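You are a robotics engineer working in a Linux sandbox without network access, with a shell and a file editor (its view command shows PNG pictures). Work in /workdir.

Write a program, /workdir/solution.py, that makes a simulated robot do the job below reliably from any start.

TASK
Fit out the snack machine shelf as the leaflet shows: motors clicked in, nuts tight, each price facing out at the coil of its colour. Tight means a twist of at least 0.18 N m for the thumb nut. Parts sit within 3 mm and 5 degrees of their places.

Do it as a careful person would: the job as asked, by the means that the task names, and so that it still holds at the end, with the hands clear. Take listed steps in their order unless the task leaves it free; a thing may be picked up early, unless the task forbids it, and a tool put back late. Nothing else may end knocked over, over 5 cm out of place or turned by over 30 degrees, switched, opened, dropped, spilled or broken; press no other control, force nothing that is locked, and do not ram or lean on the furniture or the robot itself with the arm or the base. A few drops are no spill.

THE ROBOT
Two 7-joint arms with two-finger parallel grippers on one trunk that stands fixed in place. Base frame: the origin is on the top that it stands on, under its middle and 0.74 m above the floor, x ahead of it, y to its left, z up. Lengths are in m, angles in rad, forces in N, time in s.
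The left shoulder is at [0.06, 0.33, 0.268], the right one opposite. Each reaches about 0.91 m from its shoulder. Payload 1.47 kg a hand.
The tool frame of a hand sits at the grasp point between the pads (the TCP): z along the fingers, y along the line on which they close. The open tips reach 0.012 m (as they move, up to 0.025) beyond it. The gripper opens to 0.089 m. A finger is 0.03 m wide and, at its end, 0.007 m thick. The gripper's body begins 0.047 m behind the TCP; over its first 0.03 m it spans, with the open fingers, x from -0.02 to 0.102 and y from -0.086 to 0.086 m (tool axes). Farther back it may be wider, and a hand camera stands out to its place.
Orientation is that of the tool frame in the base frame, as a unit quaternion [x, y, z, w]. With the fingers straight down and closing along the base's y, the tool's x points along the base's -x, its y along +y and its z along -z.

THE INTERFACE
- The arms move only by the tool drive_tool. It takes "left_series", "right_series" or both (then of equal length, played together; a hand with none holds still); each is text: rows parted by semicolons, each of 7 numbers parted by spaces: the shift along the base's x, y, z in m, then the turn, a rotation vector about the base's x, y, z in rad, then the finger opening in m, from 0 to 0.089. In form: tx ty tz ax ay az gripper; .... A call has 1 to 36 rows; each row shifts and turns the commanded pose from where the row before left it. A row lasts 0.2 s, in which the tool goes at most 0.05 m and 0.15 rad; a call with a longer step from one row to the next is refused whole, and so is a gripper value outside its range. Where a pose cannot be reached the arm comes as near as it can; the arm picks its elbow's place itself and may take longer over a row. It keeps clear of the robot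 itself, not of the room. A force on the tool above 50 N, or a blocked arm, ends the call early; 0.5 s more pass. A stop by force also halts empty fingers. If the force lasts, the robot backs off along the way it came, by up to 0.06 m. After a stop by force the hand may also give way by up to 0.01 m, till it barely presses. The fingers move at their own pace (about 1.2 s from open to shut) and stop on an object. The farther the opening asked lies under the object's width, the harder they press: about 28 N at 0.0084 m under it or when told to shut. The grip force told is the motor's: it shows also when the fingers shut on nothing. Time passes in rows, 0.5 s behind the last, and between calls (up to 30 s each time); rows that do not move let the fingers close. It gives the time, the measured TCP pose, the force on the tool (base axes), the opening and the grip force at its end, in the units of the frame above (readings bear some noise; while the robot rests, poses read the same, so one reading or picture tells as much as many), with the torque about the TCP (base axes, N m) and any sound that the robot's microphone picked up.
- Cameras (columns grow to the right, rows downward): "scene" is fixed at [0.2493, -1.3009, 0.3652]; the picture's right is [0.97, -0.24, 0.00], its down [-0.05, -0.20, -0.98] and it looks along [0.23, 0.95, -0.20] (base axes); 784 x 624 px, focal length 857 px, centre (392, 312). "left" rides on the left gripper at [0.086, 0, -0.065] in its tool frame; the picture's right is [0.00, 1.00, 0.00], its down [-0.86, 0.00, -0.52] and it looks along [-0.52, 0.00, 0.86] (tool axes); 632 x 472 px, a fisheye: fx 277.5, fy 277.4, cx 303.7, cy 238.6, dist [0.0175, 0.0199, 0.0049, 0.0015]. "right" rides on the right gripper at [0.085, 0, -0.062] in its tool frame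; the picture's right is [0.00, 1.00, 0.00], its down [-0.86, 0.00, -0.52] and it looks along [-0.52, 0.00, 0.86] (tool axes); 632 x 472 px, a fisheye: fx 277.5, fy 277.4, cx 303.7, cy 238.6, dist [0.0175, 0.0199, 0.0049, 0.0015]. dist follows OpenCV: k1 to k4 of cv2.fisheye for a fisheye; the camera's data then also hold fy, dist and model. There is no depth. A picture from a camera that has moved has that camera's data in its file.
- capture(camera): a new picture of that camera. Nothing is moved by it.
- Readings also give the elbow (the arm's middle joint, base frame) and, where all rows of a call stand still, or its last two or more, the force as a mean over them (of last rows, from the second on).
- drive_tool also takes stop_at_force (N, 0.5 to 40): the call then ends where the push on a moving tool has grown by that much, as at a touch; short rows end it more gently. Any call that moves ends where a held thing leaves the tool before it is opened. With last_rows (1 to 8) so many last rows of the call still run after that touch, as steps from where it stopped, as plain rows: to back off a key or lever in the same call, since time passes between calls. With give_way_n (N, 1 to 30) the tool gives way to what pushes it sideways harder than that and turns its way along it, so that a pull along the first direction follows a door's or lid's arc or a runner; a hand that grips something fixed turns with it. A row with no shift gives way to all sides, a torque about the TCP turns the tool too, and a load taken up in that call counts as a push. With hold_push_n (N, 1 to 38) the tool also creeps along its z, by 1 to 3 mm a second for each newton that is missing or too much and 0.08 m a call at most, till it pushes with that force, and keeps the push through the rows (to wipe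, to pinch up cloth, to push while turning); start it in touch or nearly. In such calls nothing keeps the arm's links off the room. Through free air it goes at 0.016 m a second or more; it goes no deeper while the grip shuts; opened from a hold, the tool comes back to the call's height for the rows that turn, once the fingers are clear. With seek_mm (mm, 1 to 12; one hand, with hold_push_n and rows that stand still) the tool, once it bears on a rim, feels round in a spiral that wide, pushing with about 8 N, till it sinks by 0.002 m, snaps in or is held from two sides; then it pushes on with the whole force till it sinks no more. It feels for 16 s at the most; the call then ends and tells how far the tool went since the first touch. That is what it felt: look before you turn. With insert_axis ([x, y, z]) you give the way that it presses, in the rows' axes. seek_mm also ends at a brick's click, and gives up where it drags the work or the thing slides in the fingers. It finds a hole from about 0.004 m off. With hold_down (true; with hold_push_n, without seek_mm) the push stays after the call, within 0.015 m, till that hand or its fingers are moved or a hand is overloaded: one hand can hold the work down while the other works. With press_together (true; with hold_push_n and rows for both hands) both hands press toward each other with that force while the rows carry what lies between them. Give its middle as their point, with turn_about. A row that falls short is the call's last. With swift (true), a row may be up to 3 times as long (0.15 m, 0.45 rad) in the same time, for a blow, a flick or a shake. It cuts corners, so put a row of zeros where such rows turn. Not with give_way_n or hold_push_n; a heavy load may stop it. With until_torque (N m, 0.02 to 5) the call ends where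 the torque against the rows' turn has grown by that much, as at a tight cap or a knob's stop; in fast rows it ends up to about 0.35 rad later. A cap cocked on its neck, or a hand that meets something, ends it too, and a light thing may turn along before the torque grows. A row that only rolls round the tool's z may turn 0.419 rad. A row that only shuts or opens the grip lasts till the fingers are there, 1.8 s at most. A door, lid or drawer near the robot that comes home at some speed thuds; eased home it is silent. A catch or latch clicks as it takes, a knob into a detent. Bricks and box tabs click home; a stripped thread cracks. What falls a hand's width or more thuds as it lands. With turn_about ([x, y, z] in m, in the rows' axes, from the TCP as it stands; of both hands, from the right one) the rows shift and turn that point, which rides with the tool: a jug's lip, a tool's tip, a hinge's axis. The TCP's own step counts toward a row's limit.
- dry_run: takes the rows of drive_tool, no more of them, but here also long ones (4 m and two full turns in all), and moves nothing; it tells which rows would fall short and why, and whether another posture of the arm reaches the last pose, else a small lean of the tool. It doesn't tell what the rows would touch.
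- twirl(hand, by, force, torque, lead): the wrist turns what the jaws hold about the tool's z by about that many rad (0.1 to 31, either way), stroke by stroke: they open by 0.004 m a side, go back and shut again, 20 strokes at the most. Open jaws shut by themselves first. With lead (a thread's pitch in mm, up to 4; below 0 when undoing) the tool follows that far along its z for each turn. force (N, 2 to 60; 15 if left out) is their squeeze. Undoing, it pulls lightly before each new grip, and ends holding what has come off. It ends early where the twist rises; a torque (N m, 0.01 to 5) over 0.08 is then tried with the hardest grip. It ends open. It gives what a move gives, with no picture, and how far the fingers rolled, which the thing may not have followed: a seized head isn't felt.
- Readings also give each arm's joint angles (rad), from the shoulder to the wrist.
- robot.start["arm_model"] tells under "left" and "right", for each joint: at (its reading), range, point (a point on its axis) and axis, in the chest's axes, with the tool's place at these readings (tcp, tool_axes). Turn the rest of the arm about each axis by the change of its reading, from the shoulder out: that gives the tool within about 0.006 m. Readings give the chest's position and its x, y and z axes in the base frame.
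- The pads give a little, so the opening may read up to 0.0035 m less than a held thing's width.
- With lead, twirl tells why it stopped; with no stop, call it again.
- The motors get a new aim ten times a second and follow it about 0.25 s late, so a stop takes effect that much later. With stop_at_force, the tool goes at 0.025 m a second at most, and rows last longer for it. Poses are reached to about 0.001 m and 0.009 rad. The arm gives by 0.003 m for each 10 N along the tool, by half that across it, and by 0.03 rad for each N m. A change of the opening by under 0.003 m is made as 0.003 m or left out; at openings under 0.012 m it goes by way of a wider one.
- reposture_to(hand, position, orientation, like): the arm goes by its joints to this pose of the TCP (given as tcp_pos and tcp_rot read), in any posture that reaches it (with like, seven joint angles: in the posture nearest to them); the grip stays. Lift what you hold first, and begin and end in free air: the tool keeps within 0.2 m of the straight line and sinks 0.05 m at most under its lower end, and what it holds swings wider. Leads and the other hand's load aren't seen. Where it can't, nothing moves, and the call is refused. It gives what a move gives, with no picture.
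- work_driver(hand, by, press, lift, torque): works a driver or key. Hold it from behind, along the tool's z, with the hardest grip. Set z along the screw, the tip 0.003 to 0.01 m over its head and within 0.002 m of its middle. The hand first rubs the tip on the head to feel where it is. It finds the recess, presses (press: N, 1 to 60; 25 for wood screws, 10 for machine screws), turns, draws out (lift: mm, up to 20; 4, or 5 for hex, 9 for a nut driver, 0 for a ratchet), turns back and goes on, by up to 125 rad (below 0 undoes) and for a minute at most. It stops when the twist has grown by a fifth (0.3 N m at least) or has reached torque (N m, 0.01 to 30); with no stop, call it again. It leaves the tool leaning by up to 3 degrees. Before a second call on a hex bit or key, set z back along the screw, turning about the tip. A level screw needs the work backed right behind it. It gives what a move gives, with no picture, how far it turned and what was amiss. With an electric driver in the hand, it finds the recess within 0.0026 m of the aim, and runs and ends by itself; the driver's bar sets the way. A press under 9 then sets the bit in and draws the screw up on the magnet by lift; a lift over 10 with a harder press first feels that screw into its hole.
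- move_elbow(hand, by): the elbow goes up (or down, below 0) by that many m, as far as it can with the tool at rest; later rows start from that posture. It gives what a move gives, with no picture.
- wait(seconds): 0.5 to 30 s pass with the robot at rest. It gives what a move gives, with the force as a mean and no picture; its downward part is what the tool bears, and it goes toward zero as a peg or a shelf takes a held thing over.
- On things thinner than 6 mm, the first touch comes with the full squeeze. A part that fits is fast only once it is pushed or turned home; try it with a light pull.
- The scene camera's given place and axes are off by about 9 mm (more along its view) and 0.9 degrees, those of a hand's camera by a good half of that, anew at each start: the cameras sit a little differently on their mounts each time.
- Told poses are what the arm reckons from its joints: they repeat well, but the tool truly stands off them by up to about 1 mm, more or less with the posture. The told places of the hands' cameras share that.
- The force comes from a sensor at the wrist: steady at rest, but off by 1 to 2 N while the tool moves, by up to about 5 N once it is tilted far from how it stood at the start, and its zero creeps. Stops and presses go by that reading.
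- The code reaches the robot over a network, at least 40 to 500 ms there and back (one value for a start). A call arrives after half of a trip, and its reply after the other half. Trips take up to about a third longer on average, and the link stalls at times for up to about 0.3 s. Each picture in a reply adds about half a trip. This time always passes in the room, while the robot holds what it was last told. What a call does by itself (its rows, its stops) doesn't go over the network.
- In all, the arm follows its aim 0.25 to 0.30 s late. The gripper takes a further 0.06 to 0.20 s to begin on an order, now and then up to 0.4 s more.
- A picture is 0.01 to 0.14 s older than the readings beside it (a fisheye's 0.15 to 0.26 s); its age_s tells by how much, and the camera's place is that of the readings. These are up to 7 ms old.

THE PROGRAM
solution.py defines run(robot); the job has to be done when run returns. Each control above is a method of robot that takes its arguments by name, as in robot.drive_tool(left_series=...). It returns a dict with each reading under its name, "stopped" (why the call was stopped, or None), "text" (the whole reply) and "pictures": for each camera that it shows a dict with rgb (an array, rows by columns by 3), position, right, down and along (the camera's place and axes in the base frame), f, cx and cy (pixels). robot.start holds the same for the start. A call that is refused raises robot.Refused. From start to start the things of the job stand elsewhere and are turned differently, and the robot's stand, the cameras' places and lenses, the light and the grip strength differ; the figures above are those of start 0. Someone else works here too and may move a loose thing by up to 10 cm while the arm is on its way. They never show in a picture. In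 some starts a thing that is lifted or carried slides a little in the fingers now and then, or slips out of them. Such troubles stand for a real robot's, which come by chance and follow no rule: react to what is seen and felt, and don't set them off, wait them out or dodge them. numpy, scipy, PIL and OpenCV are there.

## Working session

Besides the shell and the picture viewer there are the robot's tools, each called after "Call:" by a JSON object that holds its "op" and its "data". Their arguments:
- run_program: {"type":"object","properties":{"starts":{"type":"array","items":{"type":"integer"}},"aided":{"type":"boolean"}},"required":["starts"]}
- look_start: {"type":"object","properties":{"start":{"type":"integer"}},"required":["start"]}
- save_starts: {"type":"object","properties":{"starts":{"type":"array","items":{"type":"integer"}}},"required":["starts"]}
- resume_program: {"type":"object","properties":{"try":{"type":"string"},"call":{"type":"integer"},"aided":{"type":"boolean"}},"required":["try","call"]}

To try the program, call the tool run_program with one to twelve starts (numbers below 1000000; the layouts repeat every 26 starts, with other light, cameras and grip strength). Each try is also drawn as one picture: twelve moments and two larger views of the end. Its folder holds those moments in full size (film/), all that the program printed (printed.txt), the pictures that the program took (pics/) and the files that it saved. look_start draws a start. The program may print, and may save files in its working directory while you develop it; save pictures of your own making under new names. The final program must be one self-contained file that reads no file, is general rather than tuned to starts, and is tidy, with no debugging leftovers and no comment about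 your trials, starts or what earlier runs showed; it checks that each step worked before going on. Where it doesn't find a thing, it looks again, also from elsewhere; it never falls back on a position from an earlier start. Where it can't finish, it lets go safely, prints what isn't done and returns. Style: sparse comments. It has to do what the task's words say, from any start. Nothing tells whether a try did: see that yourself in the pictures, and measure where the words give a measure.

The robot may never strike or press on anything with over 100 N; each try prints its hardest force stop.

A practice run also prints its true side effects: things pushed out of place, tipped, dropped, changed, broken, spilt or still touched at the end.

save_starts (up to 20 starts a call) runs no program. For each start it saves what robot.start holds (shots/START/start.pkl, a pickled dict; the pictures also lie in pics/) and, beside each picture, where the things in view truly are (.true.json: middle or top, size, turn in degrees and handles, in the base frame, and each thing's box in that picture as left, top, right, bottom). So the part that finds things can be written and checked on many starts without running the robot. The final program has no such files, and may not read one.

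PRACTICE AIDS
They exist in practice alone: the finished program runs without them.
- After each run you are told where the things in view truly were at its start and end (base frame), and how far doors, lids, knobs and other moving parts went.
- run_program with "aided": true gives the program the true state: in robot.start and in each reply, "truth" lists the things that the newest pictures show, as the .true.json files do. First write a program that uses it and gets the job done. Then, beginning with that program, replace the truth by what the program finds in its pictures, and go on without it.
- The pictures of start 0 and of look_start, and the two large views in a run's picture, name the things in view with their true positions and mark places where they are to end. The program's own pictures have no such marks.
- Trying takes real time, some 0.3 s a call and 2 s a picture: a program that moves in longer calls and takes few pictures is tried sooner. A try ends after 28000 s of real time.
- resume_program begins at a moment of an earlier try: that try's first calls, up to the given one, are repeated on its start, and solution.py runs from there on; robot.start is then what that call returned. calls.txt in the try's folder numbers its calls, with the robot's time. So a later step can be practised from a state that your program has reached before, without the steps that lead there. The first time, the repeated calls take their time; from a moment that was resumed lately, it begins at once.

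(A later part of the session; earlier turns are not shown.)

```bash
cd /workdir; cat src/i_plan.py src/c_kin.py; cat dev/z_dev.py dev/mk.sh
```

```text
# ---------------------------------------------------------------- choosing how to move a part

HANDS_APART = 0.004
MEETING_PLACES = list(itertools.product((0.25, 0.34, 0.43), (-0.08, 0.02), (0.17, 0.25)))


class Hold:
    """An arm on a part in one pose: the grasp, the joint angles, the opening that clears it and what all that costs."""

    def __init__(self, arm, grasp, pose, q, cost):
        self.arm, self.grasp, self.pose, self.q, self.cost = arm, grasp, pose, q, cost
        self.gape = self.back = self.lift = self.pick = self.reached = self.onward = None
        self.home, self.topples = self, False

    @property
    def tool(self):
        return self.pose @ self.grasp.pose

    @property
    def hand(self):
        return Thing(hand_kind(round(self.grasp.width / MM)), self.tool)

    @property
    def poised(self):
        return self.tool @ shift(0, 0, -self.back)

    @property
    def hover(self):
        return moved(self.tool, self.lift * Z)


def holds(arm, pairs, around):
    """Those pairs of a grasp and a part's pose that the arm reaches from above, the handiest first."""
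    pairs = [(grasp, pose, cost) for grasp, pose, cost in pairs if (pose[2, :3] @ grasp.pose[:3, 2]) < -0.35]
    if not pairs:
        return []
    tools = np.array([pose @ grasp.pose for grasp, pose, _ in pairs])
    joints, strains = arm.postures(tools, around)
    found = [Hold(arm, grasp, pose, q, cost + strain + 3 * (1 + T[2, 2]))
             for (grasp, pose, cost), T, q, strain in zip(pairs, tools, joints, strains) if strain < np.inf]
    return sorted(found, key=lambda hold: hold.cost)


def workable(hold, kind, around):
    """Whether the hand has room there and on its way in and out; sets the opening and adds what a tight fit costs."""
    arm, T, grasp = hold.arm, hold.tool, hold.grasp
    berth = around.berth(arm.links(hold.q))[0]
    if around.hand_gap(T, grasp.width, 0.001) < 0.0003 or berth < BERTH[0]:
        return False
    hold.cost += 12 * np.exp((BERTH[0] - berth) / 0.02)
    own = carry(inv(grasp.pose), kind.shape.cloud).T
    ways = [T, moved(T, 0.015 * Z)] + [T @ shift(0, 0, -back) for back in (0.012, 0.03, 0.055)]
    room, hold.gape = max((round(min(boxes_gap(hand_boxes(gape), own, 0.008), *(around.hand_gap(W, gape, 0.008) for W in ways)), 5),
                           gape) for gape in grasp.gapes)
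    if room < 0.0007:
        return False
    backs = np.array([0.085, 0.065, 0.045])
    tools = np.array([T @ shift(0, 0, -back) for back in backs])
    joints, found = arm.chain.settle(tools, np.tile(hold.q, (3, 1)))
    found &= (around.links_gap(arm.links(joints)) > 0.005) & [around.hand_gap(W, 0.05, 0.007) > 0.006 for W in tools]
    extra = np.maximum(arm.strain(joints) - arm.strain(hold.q[None]), 0) + 6 * (joints[:, 5] * hold.q[5] < 0) + (0, 1, 2)
    extra[~found] = np.inf
    hold.back, hold.cost = backs[extra.argmin()], hold.cost + 6 * np.exp(-room / 0.002) + extra.min()
    return hold.cost < np.inf


@functools.lru_cache(None)
def room_between(giving, taking):
    """The gap between two hands on one part, provided that both can point downward."""
    giver = carry(inv(taking.pose) @ giving.pose, hand_kind(round(giving.width / MM)).shape.cloud)
    return boxes_gap(hand_boxes(taking.gapes[-1]), giver.T, 0.02) * (abs(giving.pose[:3, 2] @ taking.pose[:3, 2]) < 0.7)


def first_workable(options, kind, arounds, count, tries=120):
    found = (hold for hold in options[:tries] if workable(hold, kind, arounds[hold.arm]))
    return sorted(itertools.islice(found, count), key=lambda hold: hold.cost)


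class Planner:
    """Plans for one part, with everything else where it is now."""

    def __init__(self, table, thing):
        self.table, self.thing, self.kind = table, thing, thing.kind
        self.arounds = {arm: table.around(arm, thing, idle_arm=False) for arm in table.arms.values()}

    def picks(self, pose, grasps, count):
        return [hold for arm, around in self.arounds.items() for hold in first_workable(
            holds(arm, [(g, pose, g.cost + self.thing.failures.get((arm, g), 0)) for g in grasps], around), self.kind, self.arounds, count)]

    def puts(self, choices):
        """Holds for putting down, from pairs of a pick and a target with its extra cost."""
        found = []
        for arm, around in self.arounds.items():
            pairs = [(pick.grasp, target, pick.cost + extra) for pick, target, extra in choices if pick.arm is arm]
            found += holds(arm, pairs, around)
        picks = {(pick.arm, pick.grasp): pick for pick, _, _ in choices}
        for put in found:
            put.pick = picks[put.arm, put.grasp]
            put.cost += 0.25 * np.abs(put.q - put.pick.q).max() + 3 * norm(put.tool[:3, 3] - put.pick.tool[:3, 3])
        return sorted(found, key=lambda hold: hold.cost)

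    def portable(self, put):
        """Whether there is a way from the pick to a clear place just above the put; sets how high that is."""
        arm, around, pick = put.arm, self.arounds[put.arm], put.pick
        put.lift = next((lift for lift in np.arange(0.012, 0.12, 0.004)
                         if around.load_gap(moved(put.pose, lift * Z), self.kind) > 0.006), 0.12) + 0.012
        q = arm.nearby(put.hover, put.q)
        return q is not None and bool(arm.route(around, pick.tool, pick.q, put.hover, q, pick.grasp.width,
                                                (self.kind, inv(pick.grasp.pose)))) and self.reachable(pick)

    def reachable(self, pick):
        if pick.pose is self.thing.pose and pick.reached is None:
            q = pick.arm.nearby(pick.poised, pick.q)
            around = self.table.around(pick.arm, idle_arm=False)
            pick.reached = q is not None and bool(pick.arm.way(around, pick.poised, q, max(pick.gape, 0.05)))
        return pick.reached is not False

    def in_place(self):
        """A hold on a part that is to stay where it is."""
        picks = sorted(self.picks(self.thing.pose, [g for g in self.kind.grasps if g.firm], 6), key=lambda hold: hold.cost)
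        pick = next(filter(self.reachable, picks), None)
        if pick:
            pick.pick, pick.lift = pick, 0.0
        return pick

    def direct(self, pose, seat, count=4):
        """The best way to take the part from a pose straight to its seat, if there is one."""
        picks = self.picks(pose, [g for g in self.kind.grasps if g.firm], 4 * count)
        puts = self.puts([(pick, seat @ twin, 0) for pick in picks for twin in self.kind.twins])
        return next(filter(self.portable, first_workable(puts, self.kind, self.arounds, 2 * count)), None)

    def seatings(self, arm, seat, count):
        """The handiest holds in which an arm puts the part in its seat."""
        pairs = [(g, seat @ twin, g.cost + self.thing.failures.get((arm, g), 0))
                 for g in self.kind.grasps if g.firm for twin in self.kind.twins[:2]]
        return first_workable(holds(arm, pairs, self.arounds[arm]), self.kind, self.arounds, count)

    def spots(self, near, seat, count):
        """Free places on the table, each as the level pose of the part's middle, and how awkward they are."""
        random, table = np.random.default_rng(int(10 * sum(self.thing.failures.values()))), self.table
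        points = np.c_[near[:2] + random.normal(size=(4000, 2)) * random.choice((0.06, 0.15, 0.35), (4000, 1)), np.zeros(4000)]
        clutter = np.vstack([t.cloud for t in table.known(self.thing)])
        room = cKDTree(clutter[clutter[:, 2] < 0.15, :2]).query(points[:, :2])[0] - self.kind.shape.radius
        reach = {arm: norm(points[:, :2] - arm.chain.shoulder[:2]) for arm in self.arounds}
        costs = {arm: min((put.cost for put in self.seatings(arm, seat, 3)), default=30) for arm in self.arounds}
        odd = np.min([((reach[arm] - 0.48) / 0.17) ** 4 + np.exp((0.25 - reach[table.other(arm)]) / 0.02) + cost
                      for arm, cost in costs.items()], axis=0) - min(costs.values())
        free = np.flatnonzero((room > 0.012) & (odd < 5) & within(table.sides, points, self.kind.shape.radius + 0.05))[:count]
        return [(planar(*points[i, :2], random.uniform(0, 2 * np.pi)), 3 * np.exp(-room[i] / 0.025) + odd[i]) for i in free]

    def useful(self, pose, seat):
        """The grasps that take the part from a pose to its seat, to a rest that is tilted less or to the other hand."""
        better = [rest for rest in self.kind.rests if tilt(rest, seat) < tilt(pose, seat) - 0.2]
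        takers = [g for g in self.kind.grasps if g.firm and self.kind in (*THIN, COVER)]
        return [g for g in self.kind.grasps if self.clears_table(g, pose)
                and (g.firm or any(self.clears_table(g, rest) for rest in better)
                     or any(room_between(g, taker) >= HANDS_APART for taker in takers))]

    def rest(self, pose, seat, worst):
        """The best way to put the part on the table, less than worst off its seated tilt, to take it on from there."""
        rests = [centred(self.kind.shape, rest) for rest in self.kind.rests if tilt(rest, seat) < worst]
        grasps = [g for g in self.kind.grasps if any(self.clears_table(g, rest) for rest in rests)]
        picks = self.picks(pose, grasps, 12)
        ways = [(pick, rest, 8 * tilt(rest, seat)) for pick in picks for rest in rests if self.clears_table(pick.grasp, rest)]
        ways = sorted(ways, key=lambda way: way[0].cost + way[2] + 3 * (1 + way[1][2, :3] @ way[0].grasp.pose[:3, 2]))[:10]
        spots = self.spots(pose[:3, 3], seat, 1800 // len(ways)) if ways else []
        puts = self.puts([(pick, spot @ rest, odd + off) for pick, rest, off in ways for spot, odd in spots])
        best, checked = None, 0
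        for put in puts[:300]:
            if checked > 25 or best and put.cost > best.cost - 3:
                break
            if workable(put, self.kind, self.arounds[put.arm]):
                checked += 1
                onward = self.direct(put.pose, seat, 1) if tilt(put.pose, seat) < 0.1 else min(
                    self.picks(put.pose, self.useful(put.pose, seat), 1), key=lambda hold: hold.cost, default=None)
                if onward and (not best or put.cost + onward.cost < best.cost) and self.portable(put):
                    best, put.cost = put, put.cost + onward.cost
        return best

    def topple(self, pose, seat):
        """A way to take the part anyhow and lean it on a free place, where it will fall over."""
        shape, spots = self.kind.shape, self.spots(pose[:3, 3], seat, 80)
        puts = self.puts([(pick, spot @ rest, odd) for pick in self.picks(pose, self.kind.grasps, 4) for side in (-0.6, 0.6)
                          for rest in [centred(shape, resting(shape, pick.grasp.pose[:3, :3] @ (0, side, 1)))] for spot, odd in spots])
        put = next(filter(self.portable, first_workable(puts, self.kind, self.arounds, 12)), None)
        if put:
            put.topples = True
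        return put

    def meetings(self, pick, put):
        """Pairs of holds in mid-air, where the arm of the pick holds the part out to that of the put."""
        room, giving, taking = room_between(pick.grasp, put.grasp), pick.grasp.pose[:3, 2], put.grasp.pose[:3, 2]
        if room < HANDS_APART:
            return []
        across = unit(put.arm.chain.shoulder - pick.arm.chain.shoulder)
        level = frame(Rotation.align_vectors([-Z, across], [unit(giving + taking), unit(giving - taking)])[0].as_matrix())
        poses = [shift(*place) @ turn(Z, yaw) @ level @ shift(*-self.kind.shape.middle) for place in MEETING_PLACES for yaw in (-0.6, 0, 0.6)]
        gives, takes = ({id(hold.pose): hold for hold in holds(arm, [(grasp, pose, cost) for pose in poses], self.arounds[arm])}
                        for arm, grasp, cost in ((pick.arm, pick.grasp, pick.cost), (put.arm, put.grasp, put.cost + 6 * np.exp(-room / 0.006))))
        return [(gives[key], takes[key], pick, put) for key in gives if key in takes]

    def handover(self, pose, seat):
        """The best way to hold the part out to the other arm, which takes it onward to its seat."""
        puts = {arm: self.seatings(self.table.other(arm), seat, 14) for arm in self.arounds}
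        options = [option for pick in self.picks(pose, self.kind.grasps, 8) for put in puts[pick.arm] for option in self.meetings(pick, put)]
        upright = centred(self.kind.shape, self.kind.rests[0])
        for give, take, pick, put in sorted(options, key=lambda option: option[0].cost + option[1].cost)[:80]:
            give.pick, give.onward, put.pick = pick, put, take
            if all(workable(a, self.kind, self.table.around(a.arm, self.thing, hold=b)) for a, b in ((take, give), (give, take))) \
                    and self.portable(give) and self.portable(put):
                homes = self.puts([(take, spot @ upright, odd) for spot, odd in self.spots(take.pose[:3, 3], seat, 300)])
                take.home = next(iter(first_workable(homes, self.kind, self.arounds, 3)), None)
                if take.home:
                    return give
        return None

    @staticmethod
    def clears_table(grasp, rest):
        T = rest @ grasp.pose
        return T[2, 2] < -0.35 and all(carry(T, corners_of(hand_boxes(opening)))[:, 2].min() > 0.0003
                                       for opening in (grasp.width, grasp.gapes[-1]))

    def next_move(self, seat):
        """A hold to put the part with, its pick beside it, and whether that puts it in its seat."""
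        pose = self.thing.pose
        direct, off = self.direct(pose, seat), tilt(pose, seat)
        if direct and direct.cost < 14 or not any(self.seatings(arm, seat, 1) for arm in self.arounds):
            return direct, True
        rest = self.rest(pose, seat, max(off - 0.2, 0.1))
        if direct and (not rest or direct.cost < rest.cost + 3):
            return direct, True
        return (rest or self.handover(pose, seat) or self.rest(pose, seat, off + 0.2) or self.rest(pose, seat, np.inf)
                or self.topple(pose, seat)), False

# ---------------------------------------------------------------- arm kinematics

def spin(axis, angles):
    K = np.cross(np.eye(3), axis)
    return np.eye(3) + np.sin(angles)[:, None, None] * K + (1 - np.cos(angles))[:, None, None] * (K @ K)


class Chain:
    def __init__(self, model, chest):
        self.at = np.array(model['at'])
        self.range = np.array(model['range'])
        self.points = carry(chest, model['point'])
        self.axes = unit(model['axis']) @ chest[:3, :3].T
        self.tool = chest @ frame(Rotation.from_matrix(np.array(model['tool_axes']).T).as_matrix(), model['tcp'])
        self.shoulder = self.points[0]
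        self.sense = np.sign(self.axes[0, 2])

    def forward(self, q):
        q = np.atleast_2d(q) - self.at
        R, t = np.tile(np.eye(3), (len(q), 1, 1)), np.zeros((len(q), 3))
        points, axes = [], []
        for i in range(7):
            points.append(R @ self.points[i] + t)
            axes.append(R @ self.axes[i])
            R = R @ spin(self.axes[i], q[:, i])
            t = points[-1] - R @ self.points[i]
        T = np.tile(np.eye(4), (len(q), 1, 1))
        T[:, :3, :3] = R @ self.tool[:3, :3]
        T[:, :3, 3] = R @ self.tool[:3, 3] + t
        return T, np.stack(points, 1), np.stack(axes, 1)

    def settle(self, goals, q, rounds=30, free=(0, 1, 3, 4, 5, 6)):
        """Newton steps toward the goals; unless it is set free, the elbow's swing (third joint) is held."""
        q = np.array(q, float)
        for _ in range(rounds):
            T, points, axes = self.forward(q)
            swing = Rotation.from_matrix(goals[:, :3, :3] @ T[:, :3, :3].transpose(0, 2, 1)).as_rotvec()
            error = np.c_[goals[:, :3, 3] - T[:, :3, 3], 0.2 * swing]
            miss = norm(error)
            if miss.max() < 1e-5:
                break
            J = np.concatenate([np.cross(axes, T[:, None, :3, 3] - points), 0.2 * axes], 2)[:, free]
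            step = np.linalg.solve(J @ J.transpose(0, 2, 1) + 1e-4 * np.eye(len(free)), J @ error[..., None])[..., 0]
            q[:, free] += step / np.maximum(1, np.abs(step).max(1, keepdims=True) / 0.4)
        return q, miss < 5e-4

    def seeds(self, goals, swing, wrist):
        reach = goals[:, :3, 3] - 0.2 * goals[:, :3, 2] - self.shoulder
        azimuth = np.arctan2(reach[:, 1], reach[:, 0])
        far = np.clip(np.hypot(reach[:, 0], reach[:, 1]), 0.2, 0.75)
        q = np.zeros((len(goals), 7))
        q[:, 0] = self.sense * azimuth - swing * 0.8
        q[:, 1], q[:, 2], q[:, 3] = 2.6 * far - 1.15, swing, 3.4 - 2.6 * far
        q[:, 4], q[:, 5] = wrist, 1.0
        rest = self.forward(q)[0][:, :3, :3].transpose(0, 2, 1) @ goals[:, :3, :3]
        q[:, 6] = self.sense * np.arctan2(rest[:, 1, 0] - rest[:, 0, 1], rest[:, 0, 0] + rest[:, 1, 1])
        return q

    def room(self, q):
        return np.minimum(q - self.range[:, 0], self.range[:, 1] - q)



# ================= development only
import io, os, pickle, sys, time, traceback
np.set_printoptions(suppress=True, precision=2, linewidth=200)
KINDS = {k.name: k for k in (SHELF, DIVIDER, MOTOR, COVER, NUT, LEAFLET, RACK, HOLDER, FULL_RACK, COLUMN, MAST, *COILS.values(), *TAGS.values())}
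GRASPS = {id(g): (k.name, i) for k in KINDS.values() for i, g in enumerate(k.grasps)}
DEV = dict(calls=0, job=None, views=0, log=None, truth=[])
RESUME = None
cv2.setNumThreads(1)


class Pk(pickle.Pickler):
    def persistent_id(s, o):
        if isinstance(o, Kind): return 'k', o.name
        if isinstance(o, Grasp): return ('g',) + GRASPS[id(o)]
        if isinstance(o, Counted): return 'r',
        if isinstance(o, Chain): return 'c', o.name
        if isinstance(o, View) and s.short: return 'v', o.file, o.arm, o.camera, o.error
        if isinstance(o, Camera): return 'm', o.name, o.picture, o.error, o.doubt, o.wood
    def reducer_override(s, o):
        if isinstance(o, type) and o.__name__ in ('Job', 'Table', 'Arm', 'Thing', 'Hold', 'Errand'): return eval, ('__import__("builtins").DEVG["%s"]' % o.__name__,)
        return NotImplemented
import builtins; builtins.DEVG = globals()


def load_view(file, arm, camera, error):
    d = pickle.load(open(file, 'rb')); v = View.__new__(View)
    v.camera, v.arm, v.opening, v.told, v.error, v.layers, v.file = camera, arm, d['opening'], d['told'], error, {}, file
    v.other_hand = Thing(hand_kind(d['hand'][0]), d['hand'][1]) if 'hand' in d else Thing(hand_kind(89), shift(0, 0, 5))
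    v.image = cv2.imdecode(d['png'], 1); v.name = os.path.basename(file)[:-4]
    wood = camera.wood; camera.wood = d['wood']; develop(v, np.zeros(len(camera.rays), bool)); camera.wood = wood
    return v


def load_ck(file, robot=None, views=True):
    start = pickle.load(open(os.path.dirname(file) + '/model.pkl', 'rb')); cams = {}; memo = {}
    class Up(pickle.Unpickler):
        def persistent_load(s, p):
            if p[0] == 'k': return KINDS[p[1]]
            if p[0] == 'g': return KINDS[p[1]].grasps[min(p[2], len(KINDS[p[1]].grasps) - 1)]
            if p[0] == 'r': return robot
            if p[0] == 'c':
                c = Chain(start['arm_model'][p[1]], frame(np.array(start['chest axes']).T, start['chest position'])); c.name = p[1]; return c
            if p[0] == 'v':
                if p[1] not in memo: memo[p[1]] = load_view(os.path.dirname(file) + '/../' + p[1], *p[2:]) if views else None
                return memo[p[1]]
            if p[0] == 'm':
                if p[1] not in cams:
                    c = cams[p[1]] = Camera(dict(p[2], rgb=np.zeros((472, 632, 3)))); c.name, c.picture, c.error, c.doubt, c.wood = p[1:]
                return cams[p[1]]
    d = Up(open(file, 'rb')).load(); tb = d['job'].table; tb.__dict__.setdefault('floor', 0.0); tb.__dict__.setdefault('stands', [t for t in tb.things if t.kind in (RACK, HOLDER)]); d['job'].__dict__.setdefault('errands', [])
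    for t in tb.things: t.__dict__.setdefault('refits', 0); t.__dict__.setdefault('checked', t.seat is not None)
    for a in tb.arms.values(): a.__dict__.setdefault('sounds', '')
    return d


def log(*a):
    if DEV['log']: print('%d t%.0f c%.0f' % (DEV['calls'], DEV['job'].table.state['time'] if DEV['job'] else 0, time.process_time()), *a, file=DEV['log'], flush=True)
    elif DEV.get('echo'): print(*a)


def checkpoint(tag, **extra):
    if not DEV['log']: return
    st = DEV['job'].table.state; keep = {k: st.pop(k) for k in ('pictures', 'arm_model') if k in st}
    p = Pk(open('ck%04d_%s.pkl' % (DEV['calls'], tag), 'wb')); p.short = True
    p.dump(dict(job=DEV['job'], truth=DEV['truth'], **extra)); st.update(keep)


def pstr(T): return '%s r%s' % (np.round(T[:3, 3] * 1000, 1).tolist(), np.round(np.degrees(Rotation.from_matrix(T[:3, :3]).as_rotvec()), 1).tolist())


def vs_truth(thing):
    want = {'red coil': 'red snack', 'yellow coil': 'yellow snack', 'green coil': 'green snack', 'motor': 'coil motor', 'rack of dividers': 'rack'}.get(thing.kind.name, thing.kind.name)
    c = [t for t in DEV['truth'] if want in t['name'] and not (want == 'divider' and 'rack' in t['name'])]
    if not c or thing.arm: return ''
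    t = min(c, key=lambda t: norm(thing.middle - t['centre']))
    return 'ERR %s yaw%.0f tilt %.0f/%.0f' % (np.round((thing.middle - t['centre']) * 1000).tolist(), np.degrees(wrap(heading(thing.pose) - np.radians(t['yaw']))), np.degrees(np.arccos(np.clip(thing.pose[2, 2], -1, 1))), t['tilt'])


class Counted:
    def __init__(s, robot): s.robot, s.start, s.Refused = robot, robot.start, robot.Refused
    def __getattr__(s, name):
        def call(**a):
            DEV['calls'] += 1
            try: r = getattr(s.robot, name)(**a)
            except s.Refused as e:
                log('  !', name, 'REFUSED', str(e)[:200]); raise
            for t in r.get('truth') or []:
                DEV['truth'] = [u for u in DEV['truth'] if u['name'] != t['name'] or norm(np.subtract(u['centre'], t['centre'])) > 0.012] + [t]
            h = a.get('hand') or ('left' if 'left_series' in a else 'right' if 'right_series' in a else None)
            if h:
                log('  .', name[:5], h[0], '%dr' % (a.get(h + '_series', '').count(';') + 1), {k: v for k, v in a.items() if k in ('stop_at_force', 'seek_mm', 'hold_push_n')} or '', np.round(np.array(r[h + '_tcp_pos']) * 1000, 1).tolist(), 'F', r[h + '_wrist_force'], 'op %.1f' % (r[h + '_opening'] * 1000), r.get('heard') or '', (r['stopped'] or '')[:110], r['text'].split('chest axes')[-1].split('\n', 1)[-1].replace('\n', '|')[:150] if name == 'twirl' or 'seek_mm' in a else '')
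            return r
        return call


def spy(cls, name, after):
    f = getattr(cls, name)
    def g(s, *a, **k):
        try: r = f(s, *a, **k)
        except Snag as e:
            if not getattr(e, 'told', 0): log('SNAG in', name, e)
            e.told = 1; raise
        after(s, r, *a); return r
    setattr(cls, name, g)


def before(cls, name, pre):
    f = getattr(cls, name)
    def g(s, *a, **k):
        pre(s, *a); return f(s, *a, **k)
    setattr(cls, name, g)


_camera = Camera.__init__
def _cam(s, picture): _camera(s, picture); s.picture = {k: v for k, v in picture.items() if k != 'rgb'}
Camera.__init__ = _cam


def _snap(s, v, arm):
    if not DEV['log']: return
    arm.camera.name = arm.name; v.file = os.path.basename(os.getcwd()) + '/v%04d.pkl' % DEV['calls']
    pickle.dump(dict(png=cv2.imencode('.png', v.image)[1], told=v.told, hand=(int(round(s.other(arm).read('opening') / MM)), v.other_hand.pose), opening=v.opening, wood=arm.camera.wood), open('../' + v.file, 'wb'))
    log('snap', arm.name); checkpoint('snap')


def held_err(t): return vs_truth(Thing(t.kind, t.placed))
def desc(t): return 'None' if t is None else '%s m%.0f l%.0f e%.2f c%.2f x%.0f %s %s' % (t.kind.name, t.merit, getattr(t, 'lead', -1), t.edge_share, t.colour_share, t.extent, 'TILTED' if t.tilted else '', vs_truth(t) or pstr(t.pose))
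def gidx(h): return '%s g%d c%.1f gape%.0f back%.0f' % (h.arm.name, GRASPS[id(h.grasp)][1], h.cost, h.gape * 1000, h.back * 1000)
spy(Table, 'snap', _snap)
spy(Table, 'search', lambda s, r, *a: log('search', desc(r)))
spy(Table, 'calibrate', lambda s, r, *a: log('calibrate %.2f' % r, vs_truth(s.shelf), [np.round(a.camera.error * 1000, 1).tolist() for a in s.arms.values()]))
spy(Table, 'refit', lambda s, r, t, v: log('refit', r, t.kind.name, pstr(t.pose @ inv(DEV['was'])).split(' r')[1], np.round((t.middle - carry(DEV['was'], t.kind.shape.middle)) * 1000, 1), vs_truth(t)))
before(Table, 'refit', lambda s, t, v: DEV.update(was=t.pose))
before(Table, 'gauge_load', lambda s, v, *a: DEV.update(was=v.arm.load.pose))
spy(Table, 'gauge_load', lambda s, r, v, side=None: log('gauge_load', 'SIDE' if side else '', np.round((v.arm.load.middle - carry(DEV['was'], v.arm.load.kind.shape.middle)) * 1000, 1), pstr(v.arm.load.pose @ inv(DEV['was'])).split(' r')[1], held_err(v.arm.load)))
before(Table, 'gauge_shelf', lambda s, v: DEV.update(was=s.shelf.pose))
spy(Table, 'gauge_shelf', lambda s, r, v: log('gauge_shelf %.2f' % (lambda a, b: a / (b + 1))(*sight(s.shelf, v, s.known()).support()), pstr(inv(DEV['was']) @ s.shelf.pose), 'view', np.round(v.error[:3] * 1000, 1)))
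spy(Table, 'follow_stands', lambda s, r: log('stands', *[t.kind.name + ' ' + vs_truth(t) for t in s.stands]))
spy(Table, 'lose', lambda s, r, t, *a: log('LOSE', t.kind.name))
spy(Job, 'plan', lambda s, r, *a: log('PLAN', r[0].kind.name, 'final' if r[1] else 'rest', 'pick', gidx(r[0].pick), 'put', gidx(r[0].put), 'lift%.0f' % (r[0].put.lift * 1000), 'ONWARD %s %s' % (gidx(r[0].put.onward), pstr(r[0].put.pose)) if r[0].put.onward else ''))
spy(Errand, 'lower', lambda s, r, *a: log('lower short %.1f' % (r[1] * 1000), 'off', np.round((s.arm.pose - r[0])[:3, 3] @ s.table.shelf.pose[:3, :3] * 1000, 1)))
Job.done = property(lambda s: len(STEPS) - len(s.pending()))
before(Job, 'attempt', lambda s, *a: (log('ATTEMPT', s.done, a[0].name), checkpoint('try%02d' % s.done)))
spy(Table, 'inspect', lambda s, r, t: log('inspect', desc(r), 'off', np.round((r.middle - t.middle) @ s.shelf.pose[:3, :3] * 1000, 1), pstr(inv(t.pose) @ r.pose).split(' r')[1]))
for _c, _names in ((Errand, 'size_up take take_over bring set_down insert tighten let_go give_up fit'), (Table, 'verify look'), (Job, 'attempt prepare recover find_lost')):
    for _n in _names.split():
        if hasattr(_c, _n): spy(_c, _n, lambda *a: None)
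DROP = {}
ONLY = None
if ONLY: STEPS[:] = [STEPS[i] for i in ONLY]
def _drop(e):
    if DROP.get(e.kind.name, 0) > 0 and not e.returns and e.put is not e.pick:
        DROP[e.kind.name] -= 1; a = e.arm; log('FORCED DROP', e.kind.name)
        a.glide(moved(a.aim, 0.06 * Z)); away = unit((e.put.tool - a.aim)[:3, 3] * (1, 1, 0))
        T = moved(a.aim, np.random.uniform(0.02, 0.1) * away)
        if e.table.around(a).hand_gap(T, 0.04) > 0.01: a.glide(T)
        a.set_jaw(0.04); a.set_jaw(0.0); raise Snag('dropped')
before(Errand, 'bring', _drop)
_job = Job.__init__
def _init(s, robot):
    if RESUME:
        ck = load_ck(RESUME, robot); s.__dict__.update(ck['job'].__dict__); DEV['truth'] = ck['truth']
        s.table.state.update({k: v for k, v in robot.start.items() if k != 'pictures'}); s.prepare = lambda: None
        Job.prepare = lambda s: None; del s.prepare
        DEV['calls'] = int(os.path.basename(RESUME)[2:6]); open('model.pkl', 'wb').write(open(os.path.dirname(RESUME) + '/model.pkl', 'rb').read())
    else:
        _job(s, robot); pickle.dump({k: v for k, v in robot.start.items() if k != 'pictures'}, open('model.pkl', 'wb'))
        for a in s.table.arms.values(): a.chain.name = a.name
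    DEV['job'] = s
Job.__init__ = _init
_run = run
def run(robot):
    DEV['log'] = open('log.txt', 'w'); DEV['truth'] = list(robot.start.get('truth') or [])
    try: _run(Counted(robot))
    except Exception: log(traceback.format_exc()); print(traceback.format_exc()[-500:])
    import resource
    log('END done', DEV['job'].done, 'MB', resource.getrusage(0).ru_maxrss // 1024); checkpoint('end')
#!/bin/bash
cd /workdir; cat src/[a-y]_*.py dev/z_dev.py > solution.py
[ -n "$1" ] && echo "RESUME = '/workdir/$1'" >> solution.py
python3 -m py_compile solution.py
```

```bash
cd /workdir; ls runs/040_start126 runs/040_start126/pics | head -40; head -c 1500 runs/040_start126/calls.txt; echo; grep -n -i "block" runs/040_start126/calls.txt | cut -c1-400; tail -30 runs/040_start126/calls.txt | cut -c1-300
```

```text
runs/040_start126:
calls.txt
film
film.png
pics
printed.txt
solution.py

runs/040_start126/pics:
000_left.json
000_left.png
000_right.json
000_right.png
000_scene.json
000_scene.png
008_right.json
008_right.png
015_left.json
015_left.png
019_left.json
019_left.png
026_left.json
026_left.png
030_left.json
030_left.png
035_right.json
035_right.png
040_right.json
040_right.png
045_right.json
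045_right.png
052_right.json
052_right.png
058_right.json
058_right.png
065_right.json
065_right.png
075_left.json
075_left.png
080_left.json
1 0.9 s drive_tool
2 2.0 s drive_tool
3 4.5 s reposture_to
4 7.0 s reposture_to
5 8.3 s drive_tool
6 9.6 s wait
7 10.0 s capture
8 12.8 s reposture_to
9 15.2 s reposture_to
10 16.5 s drive_tool
11 17.8 s wait
12 18.1 s capture
13 20.1 s reposture_to
14 21.4 s drive_tool
15 22.7 s wait
16 23.0 s capture
17 24.8 s reposture_to
18 26.4 s reposture_to
19 28.4 s drive_tool
20 29.7 s wait
21 30.0 s capture
22 33.6 s drive_tool
23 34.9 s wait
24 35.2 s capture
25 37.9 s reposture_to
26 40.5 s drive_tool
27 41.8 s wait
28 42.1 s capture
29 44.9 s reposture_to
30 47.3 s drive_tool
31 48.6 s wait
32 49.0 s capture
33 50.9 s reposture_to
34 53.2 s drive_tool
35 54.5 s wait
36 54.8 s capture
37 63.0 s reposture_to
38 65.3 s reposture_to
39 66.8 s drive_tool
40 68.2 s wait
41 68.5 s capture
42 71.1 s reposture_to
43 73.2 s reposture_to
44 75.1 s drive_tool
45 76.4 s wait
46 76.8 s capture
47 79.7 s reposture_to
48 82.2 s reposture_to
49 83.5 s drive_tool
50 84.8 s wait
51 85.1 s capture
52 88.0 s reposture_to
53 89.9 s reposture_to
54 91.1 s drive_tool
55 93.1 s reposture_to
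56 94.9 s reposture_to
57 96.1 s drive_tool
58 97.4 s wait
59 97.8 s capture
60 100.4 s reposture_to
61 102.3 s drive_tool
62 103.6 s wait
63 103.9 s capture
64 107.1 s reposture_to
65 109.1 s reposture_to
66 111.0 s drive_tool
67 112.3 s wait
68 112.7 s capture
69 137.6 s reposture_to
70 139.2 s reposture_to
71 140.4 s drive_tool
72 142.6 s reposture_to
73 144.7 s reposture_to
74 146.9 s drive_tool
75 148.3 s wait
76
278 559.8 s drive_tool
279 561.1 s wait
280 561.4 s capture
281 563.0 s drive_tool
282 567.0 s drive_tool
283 570.3 s drive_tool
284 571.9 s drive_tool
285 573.4 s drive_tool
286 577.2 s drive_tool
287 578.5 s wait
288 578.8 s capture
289 580.6 s drive_tool
290 583.3 s drive_tool
291 586.3 s drive_tool
292 588.5 s drive_tool
293 589.6 s drive_tool
294 591.0 s drive_tool
295 593.5 s drive_tool
296 594.8 s drive_tool
297 605.1 s reposture_to
298 607.7 s reposture_to
299 610.3 s reposture_to
300 612.0 s drive_tool
301 613.2 s wait
302 613.6 s capture
303 645.1 s drive_tool
304 646.2 s drive_tool
305 647.3 s drive_tool
306 648.4 s drive_tool
307 649.4 s drive_tool
```

```bash
cd /workdir; tail -32 runs/040_start132/calls.txt | cut -c1-300; cat dev/ck.py dev/sim.py dev/simall.sh dev/sum.sh dev/ptile.py; nproc; free -g; df -h /workdir | tail -1
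```

```text
207 402.9 s drive_tool
208 404.9 s drive_tool
209 405.8 s drive_tool
210 408.4 s drive_tool
211 409.4 s drive_tool
212 412.3 s drive_tool
213 413.2 s drive_tool
214 415.2 s drive_tool
215 416.4 s wait
216 416.6 s capture
217 418.2 s drive_tool
218 420.7 s drive_tool
219 423.6 s drive_tool
220 425.6 s drive_tool
221 426.6 s drive_tool
222 429.1 s drive_tool
223 430.0 s drive_tool
224 431.4 s drive_tool
225 433.5 s drive_tool
226 434.6 s drive_tool
227 444.3 s reposture_to
228 446.8 s reposture_to
229 449.3 s reposture_to
230 451.2 s drive_tool
231 452.4 s wait
232 452.6 s capture
233 453.7 s drive_tool
234 455.9 s drive_tool
235 463.0 s drive_tool
236 464.1 s drive_tool
237 465.2 s drive_tool
238 496.9 s drive_tool
import glob
for f in sorted(glob.glob('/workdir/src/[a-y]_*.py')): exec(compile(open(f).read(),f,'exec'))
exec(compile(open('/workdir/dev/z_dev.py').read(),'z_dev','exec'))
exec(open('/workdir/dev/lib.py').read().split("np.set_printoptions",1)[1].split('\n',1)[1])
DEV['echo']=True
def ck(run,pat,i=0,views=True):
    f=sorted(glob.glob(f'/workdir/runs/{run}/ck{pat}*.pkl'))[i]; d=load_ck(f,None,views); DEV['truth']=d['truth']; return d['job']
"""kinematic dry run of the job: sim.py first step"""
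exec(open('/workdir/dev/ck.py').read())
DEV['echo']=False
class Sim:
    class Refused(Exception): pass
    def __init__(s,start): s.start=start; s.time=0; s.notes=[]
    def attach(s,tb):
        s.tb=tb; s.q={n:a.joints for n,a in tb.arms.items()}; s.cmd={n:a.aim for n,a in tb.arms.items()}; s.op={n:float(a.read('opening')) for n,a in tb.arms.items()}; s.width=.02
    def reply(s,h,**k):
        T=s.cmd[h]; return {'time':s.time,'stopped':None,h+'_tcp_pos':T[:3,3],h+'_tcp_rot':Rotation.from_matrix(T[:3,:3]).as_quat(),h+'_joint angles':s.q[h],h+'_opening':s.op[h],h+'_wrist_force':np.zeros(3),**k}
    def check(s,h,poses,qs,what):
        a=s.tb.arms[h]; ar=s.tb.around(a,getattr(s,'target',None)); ar.floor=0
        g=min(ar.hand_gap(T,s.op[h]) for T in poses); l=ar.links_gap(a.links(np.array(qs))).min(); m=1
        if a.load:
            sh=a.load.kind.shape
            for T in poses:
                P=ar.points[:,np.abs(ar.points[0]-T[0,3])<.2].T; P=carry(inv(T@a.load.pose),P); P=P[norm(P-sh.middle)<sh.radius+.01]
                if len(P): m=min(m,sh.gap(P).min(),*([cKDTree(sh.wire).query(P)[0].min()-.002] if len(sh.wire) else []))
        if g<.001 or l<0 or m<.002: s.notes.append('%s(%s h%.0f l%.0f m%.0f)'%(what,h[0],g*1e3,l*1e3,min(m,.099)*1e3))
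    def drive_tool(s,left_series=None,right_series=None,**o):
        for h,ser in(('left',left_series),('right',right_series)):
            if not ser: continue
            a=s.tb.arms[h]; poses=[]; qs=[]; rows=np.array([r.split() for r in ser.split(';')],float)
            assert len(rows)<=36 and norm(rows[:,:3]).max()<=.05 and norm(rows[:,3:6]).max()<=.15
            for r in rows:
                T=s.cmd[h]; N=frame(Rotation.from_rotvec(r[3:6]).as_matrix()@T[:3,:3],T[:3,3]+r[:3])
                for P in between(T,N,.008,.05):
                    q,ok=a.chain.settle(P[None],s.q[h][None])
                    if not ok[0] or a.chain.room(q).min()<0: s.notes.append('UNREACH%s'%q[0].round(1)); return s.reply(h,stopped='unreachable')
                    s.q[h]=q[0]; poses.append(P); qs.append(q[0])
                s.cmd[h]=N; s.time+=.2
            if not o and norm(poses[0][:3,3]-poses[-1][:3,3])>.03 and norm(poses[0][:2,3]-poses[-1][:2,3])>.004:
                k=[i for i,P in enumerate(poses) if norm(P[:2,3]-poses[0][:2,3])>.002]
                s.check(h,[poses[i] for i in k],[qs[i] for i in k],'drive')
            s.op[h]=rows[-1,6] or s.width
            return s.reply(h,heard='snap')
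    def reposture_to(s,hand,position,orientation,like):
        a=s.tb.arms[hand]; qs=np.linspace(s.q[hand],like,40); s.check(hand,a.chain.forward(qs)[0],qs,'repos')
        s.cmd[hand]=frame(Rotation.from_quat(orientation).as_matrix(),position); s.q[hand]=np.array(like); s.time+=3; return s.reply(hand)
    def twirl(s,hand,**k): return s.reply(hand,stopped='the torque asked for')
    def wait(s,seconds): return {'stopped':None}
def stub():
    def vf(s,t,v=None):
        if t.kind in THIN: s.views=[]; s.look(t.middle,.16+.4*t.kind.shape.radius,t.pose[:3,:3]@(X if t.kind is DIVIDER else -Y)); s.robot.notes.append('v%.1f'%abs((s.last.pose@MOUNT)[:3,2]@t.pose[:3,:3]@(X if t.kind is DIVIDER else -Y)))
        t.checked=True
    Table.verify=vf; Table.line_up=lambda *a:None
    def sv(e,seat,push,th):
        if e.kind in THIN:
            v=e.table.side_view(e.arm); e.table.robot.notes.append('s%.1f/%.0f'%(abs((v.arm_pose@MOUNT)[:3,2]@e.arm.pose[:3,1]),100*norm((v.arm_pose@MOUNT)[:3,3]-e.arm.pose[:3,3])) if v else 'NOSIDE')
    before(Errand,'lower',sv)
    Table.snap=lambda s,a:(setattr(s,'last',a),type('V',(),dict(error=np.zeros(6),arm=a,arm_pose=a.pose)))[1]
    Table.refit=lambda *a:True; Table.audit=Table.gauge_load=lambda *a:None
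    def gs(s,v):
        for t in s.parts:
            if t.seat is not None: t.pose=s.shelf.pose@t.seat
    Table.gauge_shelf=gs
    def pre(e): r=e.table.robot; r.width=e.pick.grasp.width; r.target=e.thing
    before(Errand,'take',pre)
    spy(Job,'plan',lambda s,r,*a:s.table.robot.notes.append('%s%.0f'%(r[0].arm.name[0].upper() if r[1] else r[0].arm.name[0],r[0].put.cost)))
def from_survey(f):
    n=int(f.split('start')[1].split('/')[0]); cams,views,things,D=load_fitted(f); cache=f.replace('survey','sides')
    if not os.path.exists(cache):
        sv=[v for v in views if v.name[1]=='s']
        for v in sv: develop(v,(v.scenery([])[1]!=UNSEEN)&(norm(ground(v)-(.35,-.25))<.5))
        pickle.dump(table_sides(sv,np.array([(.06,.33),(.06,-.33)])),open(cache,'wb'))
    r=Sim(pickle.load(open(f'/workdir/shots/{n}/start.pkl','rb'))); job=Job.__new__(Job); _job(job,r); tb=job.table; tb.sides=pickle.load(open(cache,'rb'))
    th=[true_thing(t) for t in D['truth']]; th=[t for i,t in enumerate(th) if t.kind not in(RACK,HOLDER) and not any(u.kind is t.kind and norm(u.middle-t.middle)<.01 for u in th[:i])]
    dv=[t for t in th if t.kind is DIVIDER]; tg=[t for t in th if t.kind in TAGS.values()]
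    tb.parts=[t for t in th if t.kind not in(SHELF,LEAFLET)]; tb.shelf=[t for t in th if t.kind is SHELF][0]; lf=[t for t in th if t.kind is LEAFLET][0]
    if dv: th.append(Thing(RACK,planar(*np.mean([t.pose[:2,3] for t in dv],0),heading(dv[0].pose))))
    th.append(Thing(HOLDER,planar(*np.median([t.middle[:2] for t in tg],0),heading(tg[0].pose))))
    tb.things+=th; tb.stocked=True; tb.floor=0; tb.walls=walls_round(tb.sides); r.attach(tb); return n,job
def from_ck(f):
    r=Sim(None); job=load_ck(f,r,False)['job']; job.table.views=[]; r.attach(job.table); return int(f.split('start')[1].split('/')[0]),job
def dry(n,job,until=14):
    tb=job.table; r=tb.robot; out=[]; t0=time.time(); builtins.print,pr=(lambda *a:r.notes.append('['+str(a[0]).split(': ')[-1]+']')),print
    while job.done<until:
        kind,seat=STEPS[job.done]; r.notes=[]
        try:
            for _ in range(5):
                try: job.attempt(kind,seat)
                except Snag as e: print(e)
                if STEPS[job.done%14][1] is not seat: break
            else: raise Snag
        except Snag as e:
            r.notes=r.notes[:6]+['FAIL']; c=[t for t in tb.parts if t.kind is kind and t.seat is None]
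            for a in tb.arms.values():
                if a.load: a.load.arm=None; a.load=None
            if c: c[0].seat=seat; c[0].pose=tb.shelf.pose@seat; c[0].lost=False; c[0].checked=True
            else: break
        out.append(kind.name.split()[-1][:3]+':'+','.join(r.notes))
    builtins.print=pr; print(n,'%.0fs'%(time.time()-t0),*out,flush=True)
if __name__=='__main__':
    stub()
    for f in SURVEYS[int(sys.argv[1])::int(sys.argv[2])]: dry(*from_survey(f))
#!/bin/bash
cd /workdir; export OMP_NUM_THREADS=1; (timeout 1500 python3 dev/sim.py 0 2 $1 > /tmp/a.txt 2>&1 & timeout 1500 python3 dev/sim.py 1 2 $1 > /tmp/b.txt 2>&1; wait); (grep -h "^[0-9]" /tmp/a.txt /tmp/b.txt | sort -n; grep -v "^[0-9]" /tmp/a.txt | tail -4;  grep -v "^[0-9]" /tmp/b.txt | tail -4) | cut -c1-420
#!/bin/bash
# compact per-run summary
for r in "$@"; do echo -n "$(basename $r): "; awk '/ATTEMPT/{k=substr($6,1,3); if($8!="")k=substr($6,1,1)"tag"; else if($7=="coil")k=substr($6,1,1)"coil"; if($5!=n){printf " |%s",k; n=$5}} /PLAN/{printf " %s", ($0~/final/)?"F":"r"} /lower short/{ if($6>2.3) printf " %s",$6 } /SIDE/{printf " S"} /seek_mm/{printf " k"} /inspect/{printf "i"} /SNAG/{printf " [%s:%s %s %s@%s]",$6,$(NF-2),$(NF-1),$NF,$1} /END/{print " END",$2,$3,$8}' n=-1 $r/log.txt; done
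import sys,cv2,numpy as np,glob,json
t=[]
for a in sys.argv[1:]:
    if ':' in a: run,a=a.split(':')
    f=glob.glob(f'/workdir/runs/{run}/pics/{int(a):03d}_*.png')[0]
    im=cv2.imread(f); j=json.load(open(f[:-4]+'.json')); print(f[-14:],np.round(j['position'],3),np.round(j['along'],2),np.round(j['right'],2))
    cv2.putText(im,f[-13:-4],(5,20),0,.6,(0,0,255),2); t.append(im)
n=3 if len(t)>4 else 2
while len(t)%n: t.append(t[0]*0)
cv2.imwrite('/workdir/v/a.png',np.vstack([np.hstack(t[i:i+n]) for i in range(0,len(t),n)]))
2
               total        used        free      shared  buff/cache   available
Mem:               3           0           3           0           0           3
Swap:              0           0           0
/dev/vda        252G  5.0G   77G   7% /
```

```bash
cd /workdir; dev/mk.sh; wc -l solution.py
```

```text
2580 solution.py
```

Call:
{"op": "run_program", "data": {"starts": [126,132], "aided": true}}

```text
start 126: the program ran to its end; ended at 1639 s after 660 calls; force stops 0; side effects: pressed on wall corridor with the arm or base; picture: runs/041_start126/film.png
truly, at the start (base frame, m): snack machine shelf middle [0.409, -0.159, 0.039], turned -48.0 degrees; lane divider middle [0.117, 0.217, 0.036], turned -42.0 degrees; lane divider middle [0.15, 0.187, 0.036], turned -42.0 degrees; red snack coil middle [0.212, 0.002, 0.028], turned -44.0 degrees; red price tag middle [0.564, -0.437, 0.021], turned -53.0 degrees; yellow snack coil middle [0.214, 0.135, 0.028], turned -52.0 degrees; yellow price tag middle [0.477, -0.504, 0.021], turned -53.0 degrees; green snack coil middle [0.278, -0.052, 0.028], turned -49.0 degrees; green price tag middle [0.521, -0.471, 0.021], turned -53.0 degrees; motor cover middle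 [0.779, -0.208, 0.011], turned 140.0 degrees; coil motor middle [0.384, -0.44, 0.02], turned -127.0 degrees; coil motor middle [0.467, -0.37, 0.029], turned -13.0 degrees; coil motor middle [0.579, -0.239, 0.02], turned -82.0 degrees; thumb nut middle [0.731, -0.518, 0.008], turned -48.0 degrees; thumb nut middle [0.616, -0.33, 0.008], turned -154.0 degrees; leaflet middle [0.554, 0.045, 0.133], turned -45.0 degrees
truly, at the end (base frame, m): snack machine shelf middle [0.409, -0.158, 0.039], turned -48.0 degrees; lane divider middle [0.419, -0.198, 0.034], turned -48.0 degrees; lane divider middle [0.371, -0.145, 0.034], turned -48.0 degrees; red snack coil middle [0.358, -0.108, 0.034], turned -48.0 degrees; red price tag middle [0.272, -0.186, 0.026], turned -48.0 degrees; yellow snack coil middle [0.406, -0.161, 0.034], turned -48.0 degrees; yellow price tag middle [0.32, -0.239, 0.026], turned -48.0 degrees; green snack coil middle [0.454, -0.215, 0.034], turned -48.0 degrees; green price tag middle [0.369, -0.292, 0.026], turned -48.0 degrees; motor cover middle [0.486, -0.091, 0.074], turned 133.0 degrees; coil motor middle [0.531, -0.146, 0.035], turned -48.0 degrees; thumb nut middle [0.461, -0.063, 0.075], turned -166.0 degrees; price tag holder middle [0.521, -0.471, 0.008], turned -53.0 degrees; leaflet middle [0.554, 0.045, 0.133], turned -45.0 degrees
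divider: stopped in row 13 (left hand): the arm was blocked (forearm on something outside); the commanded pose is now the measured one
divider: stopped in row 12 (left hand): the arm was blocked (forearm on something outside); the commanded pose is now the measured one
divider: stopped in row 13 (left hand): the arm was blocked (forearm on something outside); the commanded pose is now the measured one
divider: stopped in row 13 (left hand): the arm was blocked (forearm on something outside); the commanded pose is now the measured one
divider: stopped in row 12 (left hand): the arm was blocked (forearm on something outside); the commanded pose is now the measured one
divider: stopped in row 1 (left hand): the arm was blocked (forearm on something outside); the commanded pose is now the measured one
divider: stopped in row 13 (left hand): the arm was blocked (forearm on something outside); the commanded pose is now the measured one
divider: stopped in row 3 (left hand): the arm was blocked (forearm on something outside); the commanded pose is now the measured one
motor: stopped in row 5 (right hand): the held thing left the tool; the commanded pose is now the measured one
motor: something has moved
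cover: it is not in its seat
thumb nut: the nut does not get tight
All parts are fitted.

start 132: the program ran to its end; ended at 1299 s after 514 calls; force stops 0; side effects: none; picture: runs/041_start132/film.png
truly, at the start (base frame, m): snack machine shelf middle [0.388, -0.215, 0.039], turned -96.0 degrees; lane divider middle [0.491, 0.297, 0.036], turned -104.0 degrees; lane divider middle [0.48, 0.254, 0.036], turned -104.0 degrees; red snack coil middle [0.402, 0.06, 0.028], turned -88.0 degrees; red price tag middle [0.385, -0.521, 0.021], turned -113.0 degrees; yellow snack coil middle [0.455, 0.153, 0.028], turned -81.0 degrees; yellow price tag middle [0.283, -0.479, 0.021], turned -113.0 degrees; green snack coil middle [0.329, -0.03, 0.028], turned -94.0 degrees; green price tag middle [0.334, -0.5, 0.021], turned -113.0 degrees; motor cover middle [0.492, -0.574, 0.011], turned 110.0 degrees; coil motor middle [0.181, -0.442, 0.02], turned 167.0 degrees; coil motor middle [0.302, -0.4, 0.029], turned -76.0 degrees; coil motor middle [0.534, -0.401, 0.02], turned -68.0 degrees; thumb nut middle [0.277, -0.653, 0.008], turned -128.0 degrees; thumb nut middle [0.322, -0.597, 0.008], turned 56.0 degrees; leaflet middle [0.654, -0.137, 0.133], turned -94.0 degrees
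truly, at the end (base frame, m): snack machine shelf middle [0.388, -0.215, 0.039], turned -96.0 degrees; lane divider middle [0.365, -0.249, 0.034], turned -96.0 degrees; lane divider middle [0.374, -0.178, 0.034], turned -96.0 degrees; red snack coil middle [0.392, -0.143, 0.034], turned -96.0 degrees; red price tag middle [0.276, -0.13, 0.026], turned -96.0 degrees; yellow snack coil middle [0.384, -0.215, 0.034], turned -96.0 degrees; yellow price tag middle [0.269, -0.202, 0.026], turned -96.0 degrees; green snack coil middle [0.376, -0.286, 0.034], turned -96.0 degrees; green price tag middle [0.261, -0.274, 0.026], turned -96.0 degrees; motor cover middle [0.49, -0.227, 0.074], turned 84.0 degrees; coil motor middle [0.478, -0.297, 0.035], turned -96.0 degrees; coil motor middle [0.494, -0.154, 0.035], turned -96.0 degrees; coil motor middle [0.486, -0.226, 0.035], turned -96.0 degrees; thumb nut middle [0.486, -0.262, 0.075], turned -83.0 degrees; thumb nut middle [0.493, -0.19, 0.075], turned 94.0 degrees; price tag holder middle [0.334, -0.5, 0.008], turned -111.0 degrees
All parts are fitted.
```

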